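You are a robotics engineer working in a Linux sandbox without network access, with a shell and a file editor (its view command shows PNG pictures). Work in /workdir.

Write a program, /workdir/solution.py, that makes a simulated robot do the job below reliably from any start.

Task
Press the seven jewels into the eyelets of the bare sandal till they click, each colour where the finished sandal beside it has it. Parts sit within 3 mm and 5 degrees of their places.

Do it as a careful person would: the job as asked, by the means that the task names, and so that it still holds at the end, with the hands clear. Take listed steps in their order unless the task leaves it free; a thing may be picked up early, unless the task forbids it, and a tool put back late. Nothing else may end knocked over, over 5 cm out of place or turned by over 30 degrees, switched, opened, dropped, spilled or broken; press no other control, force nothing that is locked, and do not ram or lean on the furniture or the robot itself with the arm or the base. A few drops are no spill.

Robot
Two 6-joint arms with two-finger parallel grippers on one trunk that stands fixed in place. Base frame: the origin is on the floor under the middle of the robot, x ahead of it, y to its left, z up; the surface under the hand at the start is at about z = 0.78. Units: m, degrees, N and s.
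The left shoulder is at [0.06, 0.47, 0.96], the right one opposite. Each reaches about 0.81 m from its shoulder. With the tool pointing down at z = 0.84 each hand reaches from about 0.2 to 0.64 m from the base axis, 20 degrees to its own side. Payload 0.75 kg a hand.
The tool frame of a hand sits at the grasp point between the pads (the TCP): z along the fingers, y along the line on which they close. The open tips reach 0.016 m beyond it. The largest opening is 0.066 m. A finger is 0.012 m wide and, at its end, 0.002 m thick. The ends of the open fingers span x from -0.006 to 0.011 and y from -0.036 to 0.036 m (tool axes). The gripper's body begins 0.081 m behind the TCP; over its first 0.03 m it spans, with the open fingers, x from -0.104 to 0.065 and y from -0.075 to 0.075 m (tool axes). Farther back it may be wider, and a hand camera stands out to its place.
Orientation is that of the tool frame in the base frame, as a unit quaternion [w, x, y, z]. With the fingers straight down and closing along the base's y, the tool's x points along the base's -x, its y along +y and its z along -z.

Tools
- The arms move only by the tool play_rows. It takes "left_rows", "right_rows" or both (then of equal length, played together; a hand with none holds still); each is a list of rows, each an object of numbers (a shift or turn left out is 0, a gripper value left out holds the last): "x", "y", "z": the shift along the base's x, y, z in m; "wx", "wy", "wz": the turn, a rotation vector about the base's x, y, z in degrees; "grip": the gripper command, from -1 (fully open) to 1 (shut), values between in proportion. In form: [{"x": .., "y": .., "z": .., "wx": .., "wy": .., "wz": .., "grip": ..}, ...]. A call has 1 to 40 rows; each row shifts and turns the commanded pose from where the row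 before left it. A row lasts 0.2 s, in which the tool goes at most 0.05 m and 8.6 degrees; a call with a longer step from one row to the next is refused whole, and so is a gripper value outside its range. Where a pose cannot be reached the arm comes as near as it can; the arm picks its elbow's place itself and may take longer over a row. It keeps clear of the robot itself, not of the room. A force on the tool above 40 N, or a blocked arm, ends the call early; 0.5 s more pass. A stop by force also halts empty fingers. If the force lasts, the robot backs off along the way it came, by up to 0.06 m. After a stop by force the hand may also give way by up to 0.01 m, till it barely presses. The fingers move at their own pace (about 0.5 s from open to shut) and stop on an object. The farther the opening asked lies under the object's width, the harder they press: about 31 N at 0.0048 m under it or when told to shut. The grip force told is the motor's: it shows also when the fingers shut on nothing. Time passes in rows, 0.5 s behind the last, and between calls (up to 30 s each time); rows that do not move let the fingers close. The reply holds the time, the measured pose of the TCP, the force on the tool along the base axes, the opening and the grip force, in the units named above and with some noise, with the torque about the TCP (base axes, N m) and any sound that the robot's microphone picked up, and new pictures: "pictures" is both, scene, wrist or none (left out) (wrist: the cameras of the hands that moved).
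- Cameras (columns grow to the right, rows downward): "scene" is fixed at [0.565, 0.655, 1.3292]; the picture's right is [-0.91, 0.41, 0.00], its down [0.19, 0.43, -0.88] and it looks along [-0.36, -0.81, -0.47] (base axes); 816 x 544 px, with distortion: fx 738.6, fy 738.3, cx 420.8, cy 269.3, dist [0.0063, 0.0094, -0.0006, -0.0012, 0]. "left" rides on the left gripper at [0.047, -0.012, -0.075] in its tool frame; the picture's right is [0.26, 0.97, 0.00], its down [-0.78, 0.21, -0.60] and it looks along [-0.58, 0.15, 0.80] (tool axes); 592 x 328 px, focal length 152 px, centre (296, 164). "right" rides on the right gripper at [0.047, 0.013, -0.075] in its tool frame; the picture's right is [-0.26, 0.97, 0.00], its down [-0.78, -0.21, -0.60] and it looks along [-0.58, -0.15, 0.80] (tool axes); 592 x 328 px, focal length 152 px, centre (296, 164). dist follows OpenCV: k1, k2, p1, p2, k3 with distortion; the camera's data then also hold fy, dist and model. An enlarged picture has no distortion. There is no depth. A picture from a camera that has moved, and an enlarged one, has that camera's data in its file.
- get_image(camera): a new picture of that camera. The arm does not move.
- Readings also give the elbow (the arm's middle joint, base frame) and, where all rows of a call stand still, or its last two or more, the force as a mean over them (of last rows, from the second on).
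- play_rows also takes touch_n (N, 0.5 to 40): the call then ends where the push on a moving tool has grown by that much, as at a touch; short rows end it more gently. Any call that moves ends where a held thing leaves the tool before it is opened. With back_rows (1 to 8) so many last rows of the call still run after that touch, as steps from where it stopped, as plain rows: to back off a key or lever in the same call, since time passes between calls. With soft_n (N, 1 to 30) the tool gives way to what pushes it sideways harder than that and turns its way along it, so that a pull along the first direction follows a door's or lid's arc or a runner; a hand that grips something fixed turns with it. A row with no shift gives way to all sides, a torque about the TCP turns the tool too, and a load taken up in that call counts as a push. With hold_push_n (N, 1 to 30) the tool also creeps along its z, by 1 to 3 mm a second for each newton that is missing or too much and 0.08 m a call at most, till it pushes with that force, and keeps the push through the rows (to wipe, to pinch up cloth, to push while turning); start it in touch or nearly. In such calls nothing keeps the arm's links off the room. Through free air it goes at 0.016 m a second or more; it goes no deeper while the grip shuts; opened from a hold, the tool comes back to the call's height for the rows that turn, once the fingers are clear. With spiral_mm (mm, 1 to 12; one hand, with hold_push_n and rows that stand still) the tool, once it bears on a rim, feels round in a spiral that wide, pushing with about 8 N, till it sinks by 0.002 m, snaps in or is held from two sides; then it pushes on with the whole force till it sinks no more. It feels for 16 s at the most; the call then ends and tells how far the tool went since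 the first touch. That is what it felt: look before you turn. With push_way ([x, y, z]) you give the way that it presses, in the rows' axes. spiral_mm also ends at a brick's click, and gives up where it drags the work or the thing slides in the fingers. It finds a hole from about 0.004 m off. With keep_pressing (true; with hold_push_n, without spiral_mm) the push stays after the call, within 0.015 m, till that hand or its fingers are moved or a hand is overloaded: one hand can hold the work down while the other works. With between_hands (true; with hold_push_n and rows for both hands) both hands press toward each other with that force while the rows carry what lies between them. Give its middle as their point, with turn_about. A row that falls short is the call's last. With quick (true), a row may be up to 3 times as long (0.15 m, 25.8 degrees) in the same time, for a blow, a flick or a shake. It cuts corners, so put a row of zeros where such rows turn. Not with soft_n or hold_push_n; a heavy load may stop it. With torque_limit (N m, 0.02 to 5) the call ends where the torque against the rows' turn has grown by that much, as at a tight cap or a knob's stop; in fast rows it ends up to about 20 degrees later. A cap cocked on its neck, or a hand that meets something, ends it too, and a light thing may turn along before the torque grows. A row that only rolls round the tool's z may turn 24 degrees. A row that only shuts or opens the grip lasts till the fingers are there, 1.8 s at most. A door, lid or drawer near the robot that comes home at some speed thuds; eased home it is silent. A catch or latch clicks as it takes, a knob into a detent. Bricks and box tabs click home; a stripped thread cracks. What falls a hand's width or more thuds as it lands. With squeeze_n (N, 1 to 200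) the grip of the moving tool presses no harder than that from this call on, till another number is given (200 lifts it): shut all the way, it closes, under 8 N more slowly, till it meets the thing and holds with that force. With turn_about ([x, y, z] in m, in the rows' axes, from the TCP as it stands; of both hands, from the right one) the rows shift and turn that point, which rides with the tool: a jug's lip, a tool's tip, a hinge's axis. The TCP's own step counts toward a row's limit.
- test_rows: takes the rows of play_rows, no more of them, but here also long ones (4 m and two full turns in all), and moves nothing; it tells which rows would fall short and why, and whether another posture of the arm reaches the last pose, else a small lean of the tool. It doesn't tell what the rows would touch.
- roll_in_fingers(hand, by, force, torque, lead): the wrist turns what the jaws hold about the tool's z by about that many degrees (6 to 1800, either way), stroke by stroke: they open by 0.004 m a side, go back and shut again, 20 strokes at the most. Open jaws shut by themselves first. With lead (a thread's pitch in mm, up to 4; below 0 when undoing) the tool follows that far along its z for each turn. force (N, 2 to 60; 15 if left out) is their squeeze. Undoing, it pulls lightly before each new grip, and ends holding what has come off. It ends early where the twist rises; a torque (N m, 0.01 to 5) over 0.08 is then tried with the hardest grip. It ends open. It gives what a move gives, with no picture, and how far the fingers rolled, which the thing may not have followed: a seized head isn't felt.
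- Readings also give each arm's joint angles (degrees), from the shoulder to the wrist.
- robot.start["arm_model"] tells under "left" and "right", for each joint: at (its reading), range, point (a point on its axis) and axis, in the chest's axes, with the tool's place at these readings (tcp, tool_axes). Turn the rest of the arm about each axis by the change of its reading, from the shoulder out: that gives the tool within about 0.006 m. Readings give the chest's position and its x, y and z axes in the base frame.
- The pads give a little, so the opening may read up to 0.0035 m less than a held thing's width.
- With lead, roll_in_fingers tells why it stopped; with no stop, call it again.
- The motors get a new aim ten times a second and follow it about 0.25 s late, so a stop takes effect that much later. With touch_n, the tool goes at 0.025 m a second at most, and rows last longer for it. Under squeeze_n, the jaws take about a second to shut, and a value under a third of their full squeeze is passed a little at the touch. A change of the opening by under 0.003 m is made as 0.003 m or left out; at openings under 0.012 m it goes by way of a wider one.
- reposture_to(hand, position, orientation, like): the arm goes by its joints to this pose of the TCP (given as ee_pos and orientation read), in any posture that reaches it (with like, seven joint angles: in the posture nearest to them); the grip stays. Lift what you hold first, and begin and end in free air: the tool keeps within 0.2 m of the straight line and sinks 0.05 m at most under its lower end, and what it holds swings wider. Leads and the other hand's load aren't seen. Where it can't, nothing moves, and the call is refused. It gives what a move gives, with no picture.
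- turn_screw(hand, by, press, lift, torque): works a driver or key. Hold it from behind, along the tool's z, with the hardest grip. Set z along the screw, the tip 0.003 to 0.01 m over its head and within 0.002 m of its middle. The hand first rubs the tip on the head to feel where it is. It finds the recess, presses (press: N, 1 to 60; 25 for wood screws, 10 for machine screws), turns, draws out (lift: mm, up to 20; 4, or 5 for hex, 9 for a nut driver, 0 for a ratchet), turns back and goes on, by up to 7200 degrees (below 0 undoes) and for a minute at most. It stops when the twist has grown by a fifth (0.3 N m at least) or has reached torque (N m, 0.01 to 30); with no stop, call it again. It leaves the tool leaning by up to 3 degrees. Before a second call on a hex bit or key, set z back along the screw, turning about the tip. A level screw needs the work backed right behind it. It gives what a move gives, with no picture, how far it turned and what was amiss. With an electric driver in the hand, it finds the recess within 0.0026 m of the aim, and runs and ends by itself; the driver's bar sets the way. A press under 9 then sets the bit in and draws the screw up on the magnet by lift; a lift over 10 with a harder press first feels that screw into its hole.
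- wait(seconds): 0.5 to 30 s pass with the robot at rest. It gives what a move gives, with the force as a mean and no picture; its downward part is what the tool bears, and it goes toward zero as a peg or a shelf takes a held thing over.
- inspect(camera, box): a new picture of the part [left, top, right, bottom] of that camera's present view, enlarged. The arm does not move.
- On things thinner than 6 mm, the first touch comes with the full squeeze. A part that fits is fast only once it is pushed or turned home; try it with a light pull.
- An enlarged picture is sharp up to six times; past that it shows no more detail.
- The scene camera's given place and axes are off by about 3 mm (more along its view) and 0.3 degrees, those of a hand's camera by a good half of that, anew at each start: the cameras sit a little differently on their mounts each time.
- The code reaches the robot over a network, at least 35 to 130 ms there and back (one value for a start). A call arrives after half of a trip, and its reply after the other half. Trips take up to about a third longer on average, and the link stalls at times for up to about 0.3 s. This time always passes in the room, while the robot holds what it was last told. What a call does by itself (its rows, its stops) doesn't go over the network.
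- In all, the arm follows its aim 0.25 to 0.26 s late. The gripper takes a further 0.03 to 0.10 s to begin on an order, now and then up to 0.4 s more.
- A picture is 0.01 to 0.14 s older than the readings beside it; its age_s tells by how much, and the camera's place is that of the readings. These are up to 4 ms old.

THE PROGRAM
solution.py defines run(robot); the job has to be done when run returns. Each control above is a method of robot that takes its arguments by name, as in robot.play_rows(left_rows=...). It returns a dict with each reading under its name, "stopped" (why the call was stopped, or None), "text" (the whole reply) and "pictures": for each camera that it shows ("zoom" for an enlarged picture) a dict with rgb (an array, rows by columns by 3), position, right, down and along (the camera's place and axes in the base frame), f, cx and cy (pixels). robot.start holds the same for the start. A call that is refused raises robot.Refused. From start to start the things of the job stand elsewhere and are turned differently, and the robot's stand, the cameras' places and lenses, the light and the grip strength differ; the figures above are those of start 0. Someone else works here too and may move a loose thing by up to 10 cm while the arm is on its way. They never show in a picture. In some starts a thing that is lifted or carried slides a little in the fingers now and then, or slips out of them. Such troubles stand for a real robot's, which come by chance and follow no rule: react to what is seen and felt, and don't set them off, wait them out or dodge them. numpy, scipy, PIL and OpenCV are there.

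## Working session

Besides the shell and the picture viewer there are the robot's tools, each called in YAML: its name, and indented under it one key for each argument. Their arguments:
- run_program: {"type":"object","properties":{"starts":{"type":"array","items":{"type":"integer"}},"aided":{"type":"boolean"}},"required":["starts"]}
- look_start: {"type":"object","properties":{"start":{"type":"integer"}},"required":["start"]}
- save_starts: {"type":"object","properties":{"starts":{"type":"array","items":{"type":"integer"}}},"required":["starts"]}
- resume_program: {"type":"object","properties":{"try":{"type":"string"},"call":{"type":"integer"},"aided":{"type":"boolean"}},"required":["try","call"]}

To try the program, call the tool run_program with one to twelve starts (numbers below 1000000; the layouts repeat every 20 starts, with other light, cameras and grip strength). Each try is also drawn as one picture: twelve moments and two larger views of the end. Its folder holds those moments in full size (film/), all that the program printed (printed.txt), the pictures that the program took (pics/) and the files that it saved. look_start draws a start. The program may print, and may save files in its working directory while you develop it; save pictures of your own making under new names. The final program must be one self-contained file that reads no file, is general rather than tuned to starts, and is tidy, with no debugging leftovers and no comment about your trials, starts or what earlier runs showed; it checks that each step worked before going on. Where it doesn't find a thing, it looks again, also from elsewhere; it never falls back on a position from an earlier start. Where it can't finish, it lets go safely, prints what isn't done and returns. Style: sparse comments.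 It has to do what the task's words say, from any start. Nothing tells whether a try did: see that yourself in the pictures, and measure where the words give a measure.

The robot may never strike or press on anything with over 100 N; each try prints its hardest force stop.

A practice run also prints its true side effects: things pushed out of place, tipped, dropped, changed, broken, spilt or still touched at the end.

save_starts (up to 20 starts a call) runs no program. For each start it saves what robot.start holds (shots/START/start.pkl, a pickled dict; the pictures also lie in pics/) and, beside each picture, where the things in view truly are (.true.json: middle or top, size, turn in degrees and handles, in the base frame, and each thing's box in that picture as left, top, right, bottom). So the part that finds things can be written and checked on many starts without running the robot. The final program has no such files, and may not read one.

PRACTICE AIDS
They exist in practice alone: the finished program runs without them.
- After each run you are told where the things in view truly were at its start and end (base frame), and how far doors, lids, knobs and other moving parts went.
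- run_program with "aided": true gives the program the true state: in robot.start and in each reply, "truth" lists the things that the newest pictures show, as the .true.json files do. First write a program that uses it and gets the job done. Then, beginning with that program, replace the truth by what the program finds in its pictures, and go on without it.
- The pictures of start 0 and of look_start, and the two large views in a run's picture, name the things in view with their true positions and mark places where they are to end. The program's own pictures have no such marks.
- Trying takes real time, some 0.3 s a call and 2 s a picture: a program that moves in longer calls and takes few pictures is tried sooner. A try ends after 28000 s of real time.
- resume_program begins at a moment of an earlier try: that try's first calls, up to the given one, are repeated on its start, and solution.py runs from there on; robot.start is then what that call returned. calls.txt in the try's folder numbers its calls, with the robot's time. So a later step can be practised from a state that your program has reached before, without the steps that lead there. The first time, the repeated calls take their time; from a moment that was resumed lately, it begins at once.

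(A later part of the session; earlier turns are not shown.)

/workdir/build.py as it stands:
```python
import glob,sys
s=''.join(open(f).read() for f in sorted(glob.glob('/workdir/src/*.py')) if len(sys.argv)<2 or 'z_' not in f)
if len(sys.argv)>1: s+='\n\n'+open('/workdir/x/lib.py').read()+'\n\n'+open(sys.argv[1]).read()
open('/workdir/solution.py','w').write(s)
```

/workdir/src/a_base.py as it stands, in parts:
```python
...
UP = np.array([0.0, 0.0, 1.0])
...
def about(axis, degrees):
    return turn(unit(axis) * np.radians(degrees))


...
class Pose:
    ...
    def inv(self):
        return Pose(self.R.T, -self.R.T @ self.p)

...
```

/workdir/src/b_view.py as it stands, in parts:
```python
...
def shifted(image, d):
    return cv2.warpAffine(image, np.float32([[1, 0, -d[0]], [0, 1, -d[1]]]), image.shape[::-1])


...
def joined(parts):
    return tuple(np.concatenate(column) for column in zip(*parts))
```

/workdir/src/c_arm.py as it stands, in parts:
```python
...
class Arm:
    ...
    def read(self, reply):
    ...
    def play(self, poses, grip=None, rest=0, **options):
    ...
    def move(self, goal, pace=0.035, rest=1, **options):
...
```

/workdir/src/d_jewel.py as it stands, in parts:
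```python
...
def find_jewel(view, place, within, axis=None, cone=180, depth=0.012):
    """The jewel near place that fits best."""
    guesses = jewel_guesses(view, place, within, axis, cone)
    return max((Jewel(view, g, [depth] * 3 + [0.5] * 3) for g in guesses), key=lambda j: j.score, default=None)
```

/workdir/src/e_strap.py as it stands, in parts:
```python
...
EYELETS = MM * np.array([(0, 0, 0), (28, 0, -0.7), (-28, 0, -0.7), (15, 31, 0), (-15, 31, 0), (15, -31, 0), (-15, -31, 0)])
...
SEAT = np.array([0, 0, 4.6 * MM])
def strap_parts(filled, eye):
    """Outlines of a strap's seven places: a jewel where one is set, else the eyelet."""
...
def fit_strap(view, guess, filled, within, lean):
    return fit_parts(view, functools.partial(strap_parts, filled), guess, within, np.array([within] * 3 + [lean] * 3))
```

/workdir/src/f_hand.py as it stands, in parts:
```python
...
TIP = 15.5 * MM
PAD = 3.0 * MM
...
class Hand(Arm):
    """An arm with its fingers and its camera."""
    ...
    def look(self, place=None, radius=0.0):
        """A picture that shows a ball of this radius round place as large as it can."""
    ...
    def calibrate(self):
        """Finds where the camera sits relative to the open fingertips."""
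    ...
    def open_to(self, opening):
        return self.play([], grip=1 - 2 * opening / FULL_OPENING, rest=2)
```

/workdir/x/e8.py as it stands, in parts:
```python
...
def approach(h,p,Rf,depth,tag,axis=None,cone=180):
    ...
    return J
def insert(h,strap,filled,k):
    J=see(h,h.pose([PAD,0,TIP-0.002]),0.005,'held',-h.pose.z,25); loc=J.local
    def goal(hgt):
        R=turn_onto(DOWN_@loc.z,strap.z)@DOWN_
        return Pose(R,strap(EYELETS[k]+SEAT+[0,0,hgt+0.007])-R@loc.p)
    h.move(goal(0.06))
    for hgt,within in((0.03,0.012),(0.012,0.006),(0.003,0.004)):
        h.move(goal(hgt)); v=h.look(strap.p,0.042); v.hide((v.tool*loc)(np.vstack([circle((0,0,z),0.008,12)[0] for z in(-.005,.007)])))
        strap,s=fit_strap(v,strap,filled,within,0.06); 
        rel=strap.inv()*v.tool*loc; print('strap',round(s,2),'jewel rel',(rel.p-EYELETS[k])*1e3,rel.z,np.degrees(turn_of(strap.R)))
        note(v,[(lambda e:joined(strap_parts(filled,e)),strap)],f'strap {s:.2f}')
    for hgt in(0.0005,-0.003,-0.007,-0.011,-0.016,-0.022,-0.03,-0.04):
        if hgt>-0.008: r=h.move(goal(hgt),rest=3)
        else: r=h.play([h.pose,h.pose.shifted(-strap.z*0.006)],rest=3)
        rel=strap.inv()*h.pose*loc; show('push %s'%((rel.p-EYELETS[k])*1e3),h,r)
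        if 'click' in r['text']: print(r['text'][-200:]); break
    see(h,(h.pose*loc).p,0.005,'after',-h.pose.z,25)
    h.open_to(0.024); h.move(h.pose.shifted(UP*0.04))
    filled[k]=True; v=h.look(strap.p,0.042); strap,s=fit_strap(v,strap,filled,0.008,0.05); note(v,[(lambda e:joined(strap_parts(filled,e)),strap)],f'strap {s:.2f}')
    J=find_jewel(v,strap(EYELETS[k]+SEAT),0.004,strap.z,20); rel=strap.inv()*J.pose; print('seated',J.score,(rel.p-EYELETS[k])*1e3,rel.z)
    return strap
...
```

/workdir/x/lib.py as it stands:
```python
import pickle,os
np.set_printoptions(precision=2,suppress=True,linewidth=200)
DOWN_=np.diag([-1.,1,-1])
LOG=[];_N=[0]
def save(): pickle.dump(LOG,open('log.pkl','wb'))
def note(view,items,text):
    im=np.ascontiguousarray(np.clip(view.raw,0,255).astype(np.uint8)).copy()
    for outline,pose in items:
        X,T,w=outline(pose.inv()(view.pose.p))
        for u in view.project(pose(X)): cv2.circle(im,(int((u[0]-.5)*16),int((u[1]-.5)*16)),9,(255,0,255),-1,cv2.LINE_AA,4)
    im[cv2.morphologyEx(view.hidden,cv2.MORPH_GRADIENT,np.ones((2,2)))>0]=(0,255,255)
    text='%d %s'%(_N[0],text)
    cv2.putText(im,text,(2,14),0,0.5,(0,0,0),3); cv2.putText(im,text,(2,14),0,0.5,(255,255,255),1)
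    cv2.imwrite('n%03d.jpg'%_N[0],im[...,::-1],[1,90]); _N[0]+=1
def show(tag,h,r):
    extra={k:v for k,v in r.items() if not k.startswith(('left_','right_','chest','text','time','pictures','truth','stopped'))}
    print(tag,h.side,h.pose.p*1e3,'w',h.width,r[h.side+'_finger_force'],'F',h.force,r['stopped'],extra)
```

View /workdir/v/m.png

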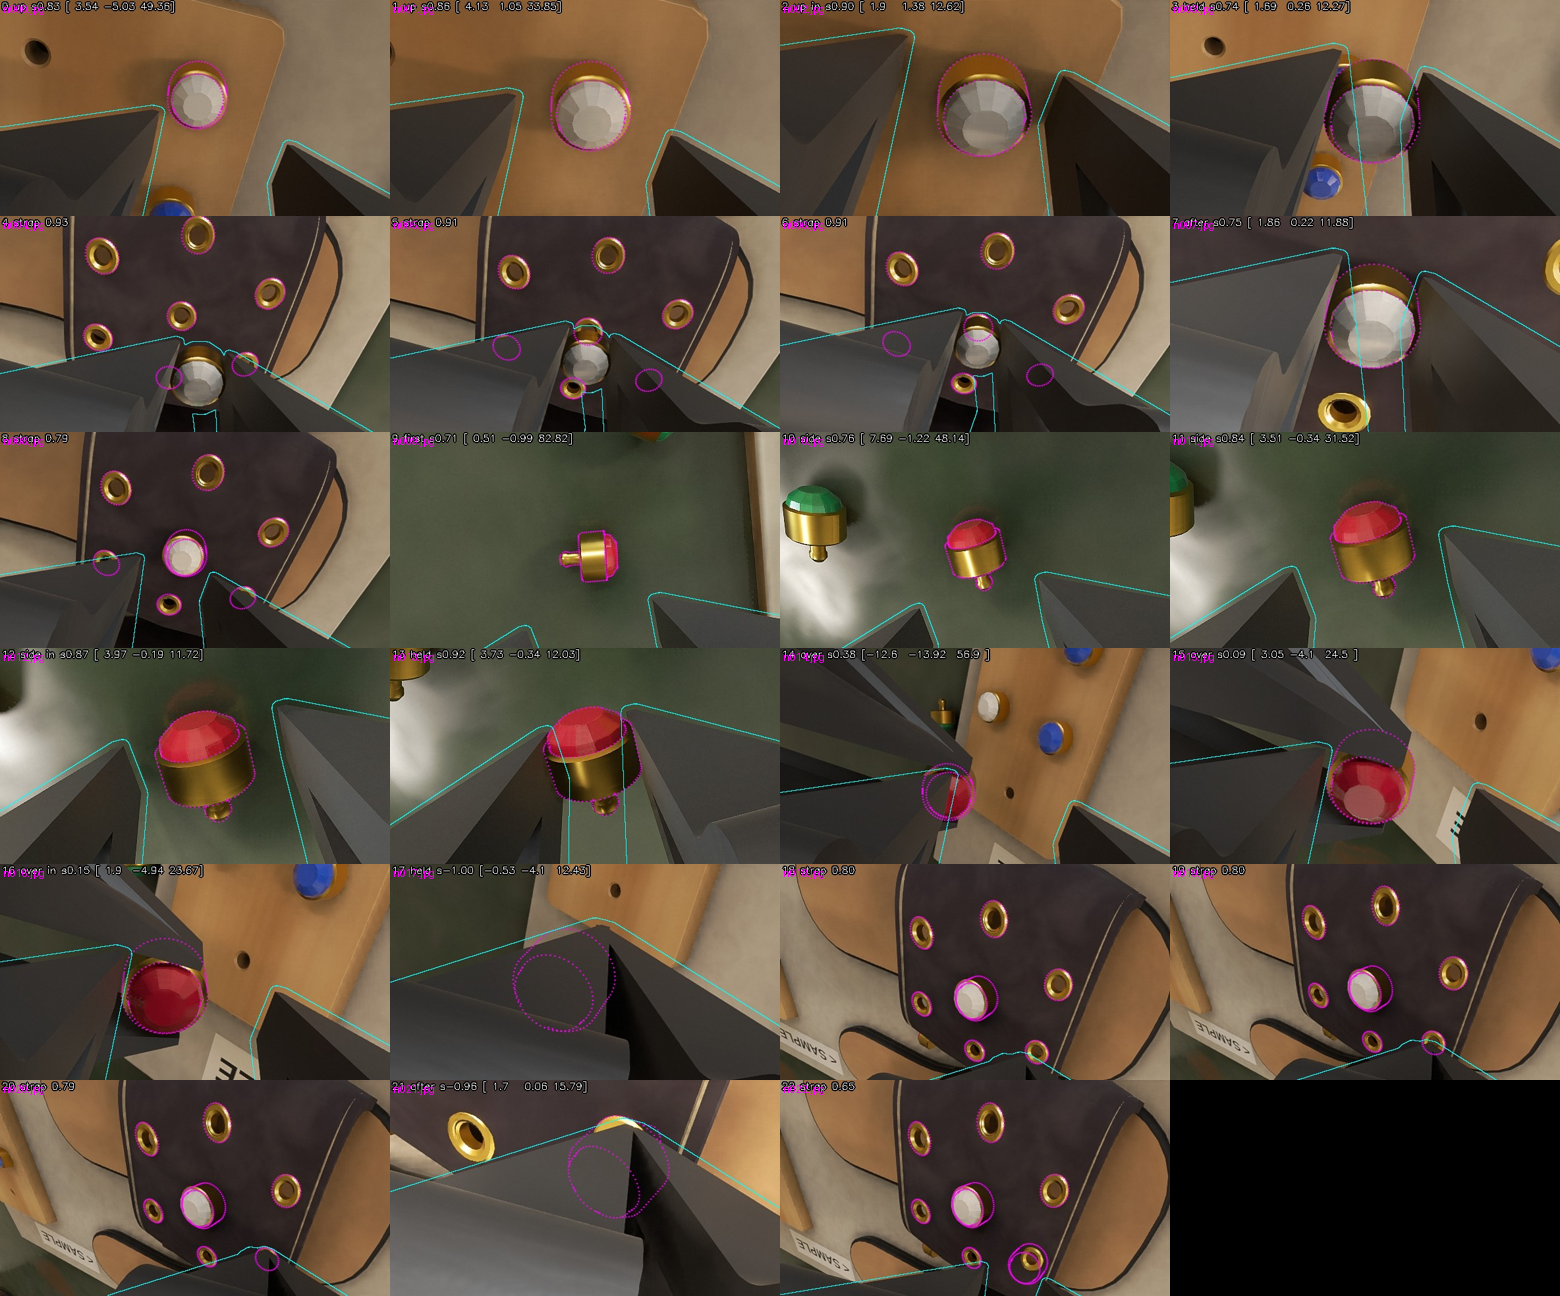

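```bash
cd /workdir && grep -o "heard[^,]*" runs/011_start14/printed.txt; sed -n 18,36p runs/011_start14/calls.txt | cut -c1-200; ls runs/011_start14 runs/011_start14/film; python3 - <<'E'
import json,glob
for f in glob.glob('/workdir/shots/14/pics/*.true.json'):
    for t in json.load(open(f))['things']:
        if 'sandal' in t['name'] or t.get('tilt')==0 and 'jewel' in t['name']: print({k:v for k,v in t.items() if k!='box'})
E
```

```text
heard': 'thud'
18 22.7 s play_rows
19 22.7 s inspect
20 24.4 s play_rows
21 24.4 s inspect
22 26.0 s play_rows
23 26.1 s inspect
24 28.2 s play_rows
25 30.1 s play_rows
26 32.1 s play_rows
27 33.5 s play_rows
28 34.8 s play_rows
29 36.2 s play_rows
30 37.5 s play_rows
31 38.6 s play_rows
32 38.6 s inspect
33 39.8 s play_rows
34 41.6 s play_rows
35 41.7 s inspect
36 43.9 s play_rows
runs/011_start14:
calls.txt
film
film.png
n000.jpg
n001.jpg
n002.jpg
n003.jpg
n004.jpg
n005.jpg
n006.jpg
n007.jpg
n008.jpg
n009.jpg
n010.jpg
n011.jpg
n012.jpg
n013.jpg
n014.jpg
n015.jpg
n016.jpg
n017.jpg
n018.jpg
n019.jpg
n020.jpg
n021.jpg
n022.jpg
pics
printed.txt
solution.py

runs/011_start14/film:
00_0s.png
01_11s.png
02_18s.png
03_30s.png
04_42s.png
05_47s.png
06_59s.png
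07_65s.png
08_75s.png
09_88s.png
10_94s.png
11_103s.png
{'name': 'white jewel', 'centre': [0.31, 0.007, 0.807], 'size': [0.016, 0.016, 0.019], 'yaw': -90.0, 'tilt': 0, 'foot_top_z': [0.797, 0.816]}
{'name': 'white jewel', 'centre': [0.39, -0.037, 0.807], 'size': [0.016, 0.016, 0.019], 'yaw': -90.0, 'tilt': 0, 'foot_top_z': [0.797, 0.816]}
{'name': 'blue jewel', 'centre': [0.35, 0.007, 0.807], 'size': [0.016, 0.016, 0.019], 'yaw': -90.0, 'tilt': 0, 'foot_top_z': [0.797, 0.816]}
{'name': 'blue jewel', 'centre': [0.39, 0.007, 0.807], 'size': [0.016, 0.016, 0.019], 'yaw': -90.0, 'tilt': 0, 'foot_top_z': [0.797, 0.816]}
{'name': 'bare sandal', 'centre': [0.328, 0.22, 0.822], 'size': [0.25, 0.103, 0.061], 'yaw': 90.0, 'tilt': 0, 'foot_top_z': [0.792, 0.853]}
{'name': 'sandal board', 'centre': [0.39, 0.15, 0.792], 'size': [0.46, 0.25, 0.024], 'yaw': -90.0, 'tilt': 0, 'foot_top_z': [0.78, 0.804]}
{'name': 'finished sandal', 'centre': [0.452, 0.22, 0.829], 'size': [0.25, 0.103, 0.073], 'yaw': 90.0, 'tilt': 0, 'foot_top_z': [0.792, 0.865]}
{'name': 'white jewel', 'centre': [0.31, 0.007, 0.807], 'size': [0.016, 0.016, 0.019], 'yaw': -90.0, 'tilt': 0, 'foot_top_z': [0.797, 0.816]}
{'name': 'white jewel', 'centre': [0.39, -0.037, 0.807], 'size': [0.016, 0.016, 0.019], 'yaw': -90.0, 'tilt': 0, 'foot_top_z': [0.797, 0.816]}
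{'name': 'blue jewel', 'centre': [0.35, 0.007, 0.807], 'size': [0.016, 0.016, 0.019], 'yaw': -90.0, 'tilt': 0, 'foot_top_z': [0.797, 0.816]}
{'name': 'blue jewel', 'centre': [0.39, 0.007, 0.807], 'size': [0.016, 0.016, 0.019], 'yaw': -90.0, 'tilt': 0, 'foot_top_z': [0.797, 0.816]}
{'name': 'bare sandal', 'centre': [0.328, 0.22, 0.822], 'size': [0.25, 0.103, 0.061], 'yaw': 90.0, 'tilt': 0, 'foot_top_z': [0.792, 0.853]}
{'name': 'sandal board', 'centre': [0.39, 0.15, 0.792], 'size': [0.46, 0.25, 0.024], 'yaw': -90.0, 'tilt': 0, 'foot_top_z': [0.78, 0.804]}
{'name': 'finished sandal', 'centre': [0.452, 0.22, 0.829], 'size': [0.25, 0.103, 0.073], 'yaw': 90.0, 'tilt': 0, 'foot_top_z': [0.792, 0.865]}
{'name': 'white jewel', 'centre': [0.31, 0.007, 0.807], 'size': [0.016, 0.016, 0.019], 'yaw': -90.0, 'tilt': 0, 'foot_top_z': [0.797, 0.816]}
{'name': 'white jewel', 'centre': [0.39, -0.037, 0.807], 'size': [0.016, 0.016, 0.019], 'yaw': -90.0, 'tilt': 0, 'foot_top_z': [0.797, 0.816]}
{'name': 'blue jewel', 'centre': [0.35, 0.007, 0.807], 'size': [0.016, 0.016, 0.019], 'yaw': -90.0, 'tilt': 0, 'foot_top_z': [0.797, 0.816]}
{'name': 'blue jewel', 'centre': [0.39, 0.007, 0.807], 'size': [0.016, 0.016, 0.019], 'yaw': -90.0, 'tilt': 0, 'foot_top_z': [0.797, 0.816]}
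{'name': 'bare sandal', 'centre': [0.328, 0.22, 0.822], 'size': [0.25, 0.103, 0.061], 'yaw': 90.0, 'tilt': 0, 'foot_top_z': [0.792, 0.853]}
{'name': 'sandal board', 'centre': [0.39, 0.15, 0.792], 'size': [0.46, 0.25, 0.024], 'yaw': -90.0, 'tilt': 0, 'foot_top_z': [0.78, 0.804]}
{'name': 'finished sandal', 'centre': [0.452, 0.22, 0.829], 'size': [0.25, 0.103, 0.073], 'yaw': 90.0, 'tilt': 0, 'foot_top_z': [0.792, 0.865]}
```

View /workdir/runs/011_start14/film.png

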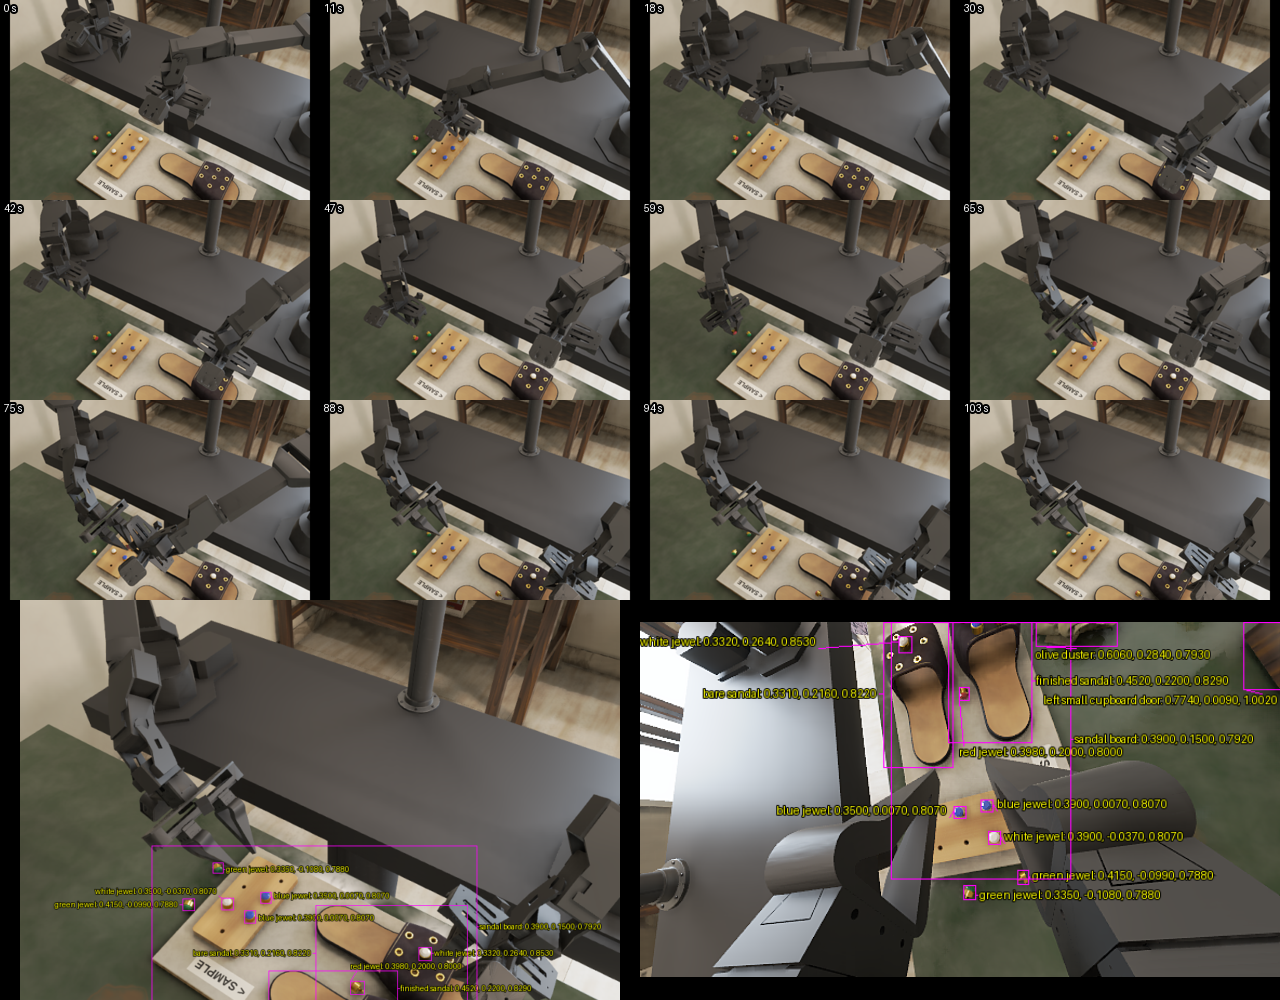

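```bash
cd /workdir && python3 - <<'E'
s=open('x/e8.py').read()
s=s[:s.index("    for hgt in(0.0005")]+'''    def tell(tag,r):
        print(tag,((strap.inv()*h.pose*loc).p-EYELETS[k])*1e3,h.force,h.width,r['stopped'],{k:v for k,v in r.items() if not k.startswith(('left_','right_','chest','text','time','pictures','truth','stopped','left joints'))})
    def check(tag):
        nonlocal strap
        f=list(filled); f[k]=True; v=h.look(strap.p,0.042); strap,s=fit_strap(v,strap,f,0.008,0.05); note(v,[(lambda e:joined(strap_parts(f,e)),strap)],f'{tag} {s:.2f}')
        v=h.look(strap(EYELETS[k]+SEAT),0.015); J=find_jewel(v,strap(EYELETS[k]+SEAT),0.004,strap.z,20); rel=strap.inv()*J.pose; print(tag,'seated',round(J.score,2),(rel.p-EYELETS[k])*1e3,rel.z)
        note(v,[(jewel_outline,J.pose)],tag)
    tell('down',h.move(goal(0.0005),rest=2))
    if how==0:
        tell('down',h.move(goal(-0.004),rest=2))
        for n in(6,12,18,25): tell('hold %d'%n,h.play([],rest=12,hold_push_n=n))
    if how==1:
        tell('down',h.move(goal(-0.004),rest=2)); tell('down',h.move(goal(-0.009),rest=2))
    if how==2:
        h.move(goal(0.0).shifted([0.002,0.0015,0]))
        tell('spiral',h.play([],rest=5,hold_push_n=20,spiral_mm=5))
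    tell('open',h.open_to(0.024)); tell('up',h.move(goal(0.03))); check('first')
    if how==1:
        h.play([],grip=1,rest=3)
        top=lambda z:Pose(goal(0).R,strap(EYELETS[k]+SEAT+[0,0,0.0081+z])-goal(0).R@[PAD,0,TIP])
        h.move(top(0.008));h.move(top(0.001))
        for n in(6,12,18,25): tell('tips %d'%n,h.play([],rest=12,hold_push_n=n))
        tell('up',h.move(goal(0.03))); h.open_to(0.024); check('second')
    filled[k]=True
    return strap
def run(robot):
    L,Rr=Hand(robot,'left'),Hand(robot,'right')
    B=np.array([.39,.15,.792]); strap=Pose(about([1,0,0],-3.5),B+[-.062,.123,.06]); filled=[False]*7
    Rr.move(Pose(DOWN_,[0.3,-0.4,1.0])); L.move(Pose(DOWN_,[.33,.1,.93]))
    L.calibrate()
    for how,(p,k) in enumerate((([.31,.007,.809],0),([.35,.007,.809],5),([.39,.007,.809],3))):
        L.open_to(0.028); L.move(Pose(DOWN_,np.array(p)+[0,0,.1]))
        approach(L,np.array(p),lambda J:DOWN_,0.0,'up',UP,25)
        L.move(L.pose.shifted(UP*0.02)); L.move(L.pose.shifted(UP*0.07))
        strap=insert(L,strap,filled,k,how)
        L.move(L.pose.shifted(UP*0.03))
'''
s=s.replace("def insert(h,strap,filled,k):","def insert(h,strap,filled,k,how):")
open('x/e9.py','w').write(s)
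E
python3 build.py x/e9.py
```

```text
(no output)
```

run_program:
  starts: [14]

```text
start 14: the program ran to its end; ended at 140 s after 101 calls; force stops 0; side effects: none; picture: runs/012_start14/film.png
truly, at the start (base frame, m): red jewel middle [0.371, -0.135, 0.788], turned 78.0 degrees; white jewel middle [0.31, 0.007, 0.807], turned -90.0 degrees; white jewel middle [0.39, -0.037, 0.807], turned -90.0 degrees; green jewel middle [0.335, -0.108, 0.788], turned 54.0 degrees; green jewel middle [0.415, -0.099, 0.788], turned -70.0 degrees; blue jewel middle [0.35, 0.007, 0.807], turned -90.0 degrees; blue jewel middle [0.39, 0.007, 0.807], turned -90.0 degrees; bare sandal middle [0.328, 0.22, 0.822], turned 90.0 degrees; sandal board middle [0.39, 0.15, 0.792], turned -90.0 degrees; finished sandal middle [0.452, 0.22, 0.829], turned 90.0 degrees; middle bench drawer middle [0.406, 0.17, 0.662], slid to 0.0 (shut 0.0, open 0.33); olive duster middle [0.606, 0.284, 0.793], its own corners [[0.668, 0.346, 0.781], [0.549, 0.325, 0.782], [0.549, 0.255, 0.782], [0.67, 0.249, 0.782]], 36% lying open
truly, at the end (base frame, m): red jewel middle [0.371, -0.135, 0.788], turned 78.0 degrees; white jewel middle [0.33, 0.269, 0.853], turned -85.0 degrees; white jewel middle [0.39, -0.037, 0.807], turned -90.0 degrees; green jewel middle [0.335, -0.108, 0.788], turned 54.0 degrees; green jewel middle [0.415, -0.099, 0.788], turned -70.0 degrees; blue jewel middle [0.344, 0.237, 0.856], turned -95.0 degrees; blue jewel middle [0.346, 0.299, 0.851], turned -91.0 degrees; bare sandal middle [0.328, 0.22, 0.822], turned 89.0 degrees; finished sandal middle [0.452, 0.22, 0.829], turned 90.0 degrees; sandal board middle [0.39, 0.15, 0.792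], turned -90.0 degrees; olive duster middle [0.606, 0.284, 0.793], its own corners [[0.668, 0.346, 0.781], [0.549, 0.325, 0.782], [0.549, 0.255, 0.782], [0.67, 0.249, 0.782]], 36% lying open; school shoe middle [0.621, 0.425, 0.815], turned 4.0 degrees; right bench drawer middle [0.406, -0.337, 0.662], slid to 0.0 (shut 0.0, open 0.33); school shoe middle [0.619, 0.535, 0.815], turned 4.0 degrees; tie of the olive duster middle [0.705, 0.28, 0.782]
truly, parts that move: middle bench drawer slides from 0 (shut) to 330 (open) mm: 0 at the start, 0 to 0 on the way, 0 at the end; right bench drawer slides from 0 (shut) to 330 (open) mm: 0 at the start, 0 to 0 on the way, 0 at the end; left small cupboard door turns from 0 (shut) to 112 (open) degrees: 0 at the start, 0 to 0 on the way, 0 at the end
seated 0.81 [ 0.78 -0.71  3.59] [-0.02 -0.06  1.  ]
up 0.81 local [ 4.95 -3.4  53.25] [ 0.01  0.03 -1.  ]
up 0.84 local [ 1.48  0.11 34.64] [-0.    0.02 -1.  ]
err [ 0.35  0.83 -0.2 ]
up in 0.88 local [ 1.89  1.07 16.4 ] [-0.01  0.02 -1.  ]
shut left [349.9   4.9 825.2] w 0.0144 32.1 F [-7.54 11.97  1.75] None {"left joints allow a turn about the tool's z of": [230.0, -110.0]}
held 0.81 local [ 1.63  0.19 16.08] [-0.01  0.03 -1.  ]
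strap 0.78 jewel rel [ 0.1   1.68 42.46] [0.01 0.   1.  ] [-5.53  0.32  2.94]
strap 0.76 jewel rel [-0.67  0.45 23.24] [-0.    0.01  1.  ] [-5.07  0.55  3.  ]
strap 0.71 jewel rel [-0.83 -0.62 13.93] [-0.   -0.01  1.  ] [-5.14  0.49  3.12]
down [-0.51  0.1  11.27] [-1.94  0.84  2.58] 0.0144 None {}
down [0.5  0.42 8.1 ] [-0.52  0.36  3.02] 0.0144 None {}
down [ 1.28 -0.4   3.71] [ 2.84 -1.34  8.92] 0.0144 None {}
open [-0.8   0.37  1.25] [ 2.74 -1.34  4.29] 0.0244 None {}
up [-0.09 -1.   42.11] [ 0.4 -0.3 -6.9] 0.0244 None {}
first seated 0.13 [ 2.07  0.03 -0.59] [ 0.06 -0.13  0.99]
tips 6 [ 2.12 -0.86 12.09] [-1.8   2.21  9.47] 0.0 None {}
tips 12 [ 2.42 -1.58 11.12] [-1.07  2.15 14.45] 0.0 None {'heard': 'snap'}
tips 18 [ 2.83 -1.93 10.99] [-2.87  3.37 20.7 ] 0.0 None {}
tips 25 [ 3.39 -2.07 10.87] [-4.59  5.27 27.88] 0.0 None {}
up [-0.89  3.35 28.46] [-0.1 -0.7 -7.2] 0.0 None {}
second seated 0.82 [ 0.36 -0.18  4.16] [-0.02 -0.06  1.  ]
up 0.82 local [ 5.2  -2.03 51.74] [ 0.    0.03 -1.  ]
up 0.82 local [ 2.96 -1.01 34.63] [ 0.01  0.02 -1.  ]
err [ 1.23 -1.11  1.58]
up in 0.88 local [ 0.99 -0.78 14.15] [-0.01  0.02 -1.  ]
shut left [388.1   6.2 823.4] w 0.0144 31.9 F [-6.76  9.78  1.86] None {"left joints allow a turn about the tool's z of": [230.0, -120.0]}
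held 0.74 local [ 0.44  0.22 14.28] [-0.01  0.01 -1.  ]
strap 0.74 jewel rel [-1.48  1.01 36.1 ] [0.06 0.01 1.  ] [-4.83 -2.74  3.03]
strap 0.71 jewel rel [ 0.11  0.06 25.72] [-0.01 -0.01  1.  ] [-5.51 -2.02  3.03]
strap 0.73 jewel rel [-0.64 -0.06 12.39] [0.01 0.02 1.  ] [-4.35 -2.75  3.22]
down [-0.95 -0.3  11.98] [ 4.49 -1.92 -2.76] 0.0143 None {}
spiral [  4.     2.59 -12.12] [-1.59  0.61 11.92] 0.0146 stopped in row 5 (left hand): it sank and bears again, or is held from two sides; the commanded pose is now the measured one {'the left tool went since the first touch': [0.0017, -0.0007, -0.0177]}
open [  4.33   1.16 -11.04] [-3.03  1.1   6.69] 0.0234 None {}
up [ 1.38 -0.06 41.51] [-0.9 -0.4 -6.8] 0.0245 None {}
first seated 0.82 [0.59 0.2  2.96] [ 0.   -0.07  1.  ]
```

```bash
cd /workdir && grep -v "^up 0\|^err\|^shut" runs/012_start14/printed.txt | cut -c1-400
```

```text
up in 0.89 local [ 2.54  0.41 14.36] [-0.01  0.02 -1.  ]
held 0.77 local [ 2.32  0.17 14.65] [-0.01  0.02 -1.  ]
strap 0.92 jewel rel [ 1.68  6.82 40.3 ] [-0.01 -0.04  1.  ] [-5.74  0.67  1.89]
strap 0.89 jewel rel [-1.09  0.39 23.61] [-0.02  0.    1.  ] [-5.53  1.44  1.89]
strap 0.9 jewel rel [-1.7   1.16 13.44] [ 0.04 -0.01  1.  ] [-5.84 -0.78  2.06]
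down [ 1.23 -0.32 12.35] [ 8.35 -5.19 -1.61] 0.0146 None {}
down [0.95 0.97 8.26] [-1.54  2.01  5.13] 0.0146 None {}
hold 6 [1.38 0.73 4.51] [0.32 1.   9.31] 0.0147 None {}
hold 12 [2.11 0.11 4.13] [-1.53  2.51 14.49] 0.0147 None {}
hold 18 [ 2.73  0.5  -3.78] [-0.74  2.34 17.7 ] 0.0147 None {}
hold 25 [  3.85   0.41 -14.77] [-3.46  4.42 24.17] 0.0147 None {}
open [ 3.79 -2.08 -9.91] [ 0.31 -0.51  7.21] 0.0241 None {}
up [-4.22  3.51 27.33] [-0.9 -0.8 -6.3] 0.0246 None {}
first seated 0.81 [ 0.78 -0.71  3.59] [-0.02 -0.06  1.  ]
up in 0.88 local [ 1.89  1.07 16.4 ] [-0.01  0.02 -1.  ]
held 0.81 local [ 1.63  0.19 16.08] [-0.01  0.03 -1.  ]
strap 0.78 jewel rel [ 0.1   1.68 42.46] [0.01 0.   1.  ] [-5.53  0.32  2.94]
strap 0.76 jewel rel [-0.67  0.45 23.24] [-0.    0.01  1.  ] [-5.07  0.55  3.  ]
strap 0.71 jewel rel [-0.83 -0.62 13.93] [-0.   -0.01  1.  ] [-5.14  0.49  3.12]
down [-0.51  0.1  11.27] [-1.94  0.84  2.58] 0.0144 None {}
down [0.5  0.42 8.1 ] [-0.52  0.36  3.02] 0.0144 None {}
down [ 1.28 -0.4   3.71] [ 2.84 -1.34  8.92] 0.0144 None {}
open [-0.8   0.37  1.25] [ 2.74 -1.34  4.29] 0.0244 None {}
up [-0.09 -1.   42.11] [ 0.4 -0.3 -6.9] 0.0244 None {}
first seated 0.13 [ 2.07  0.03 -0.59] [ 0.06 -0.13  0.99]
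tips 6 [ 2.12 -0.86 12.09] [-1.8   2.21  9.47] 0.0 None {}
tips 12 [ 2.42 -1.58 11.12] [-1.07  2.15 14.45] 0.0 None {'heard': 'snap'}
tips 18 [ 2.83 -1.93 10.99] [-2.87  3.37 20.7 ] 0.0 None {}
tips 25 [ 3.39 -2.07 10.87] [-4.59  5.27 27.88] 0.0 None {}
up [-0.89  3.35 28.46] [-0.1 -0.7 -7.2] 0.0 None {}
second seated 0.82 [ 0.36 -0.18  4.16] [-0.02 -0.06  1.  ]
up in 0.88 local [ 0.99 -0.78 14.15] [-0.01  0.02 -1.  ]
held 0.74 local [ 0.44  0.22 14.28] [-0.01  0.01 -1.  ]
strap 0.74 jewel rel [-1.48  1.01 36.1 ] [0.06 0.01 1.  ] [-4.83 -2.74  3.03]
strap 0.71 jewel rel [ 0.11  0.06 25.72] [-0.01 -0.01  1.  ] [-5.51 -2.02  3.03]
strap 0.73 jewel rel [-0.64 -0.06 12.39] [0.01 0.02 1.  ] [-4.35 -2.75  3.22]
down [-0.95 -0.3  11.98] [ 4.49 -1.92 -2.76] 0.0143 None {}
spiral [  4.     2.59 -12.12] [-1.59  0.61 11.92] 0.0146 stopped in row 5 (left hand): it sank and bears again, or is held from two sides; the commanded pose is now the measured one {'the left tool went since the first touch': [0.0017, -0.0007, -0.0177]}
open [  4.33   1.16 -11.04] [-3.03  1.1   6.69] 0.0234 None {}
up [ 1.38 -0.06 41.51] [-0.9 -0.4 -6.8] 0.0245 None {}
first seated 0.82 [0.59 0.2  2.96] [ 0.   -0.07  1.  ]
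```

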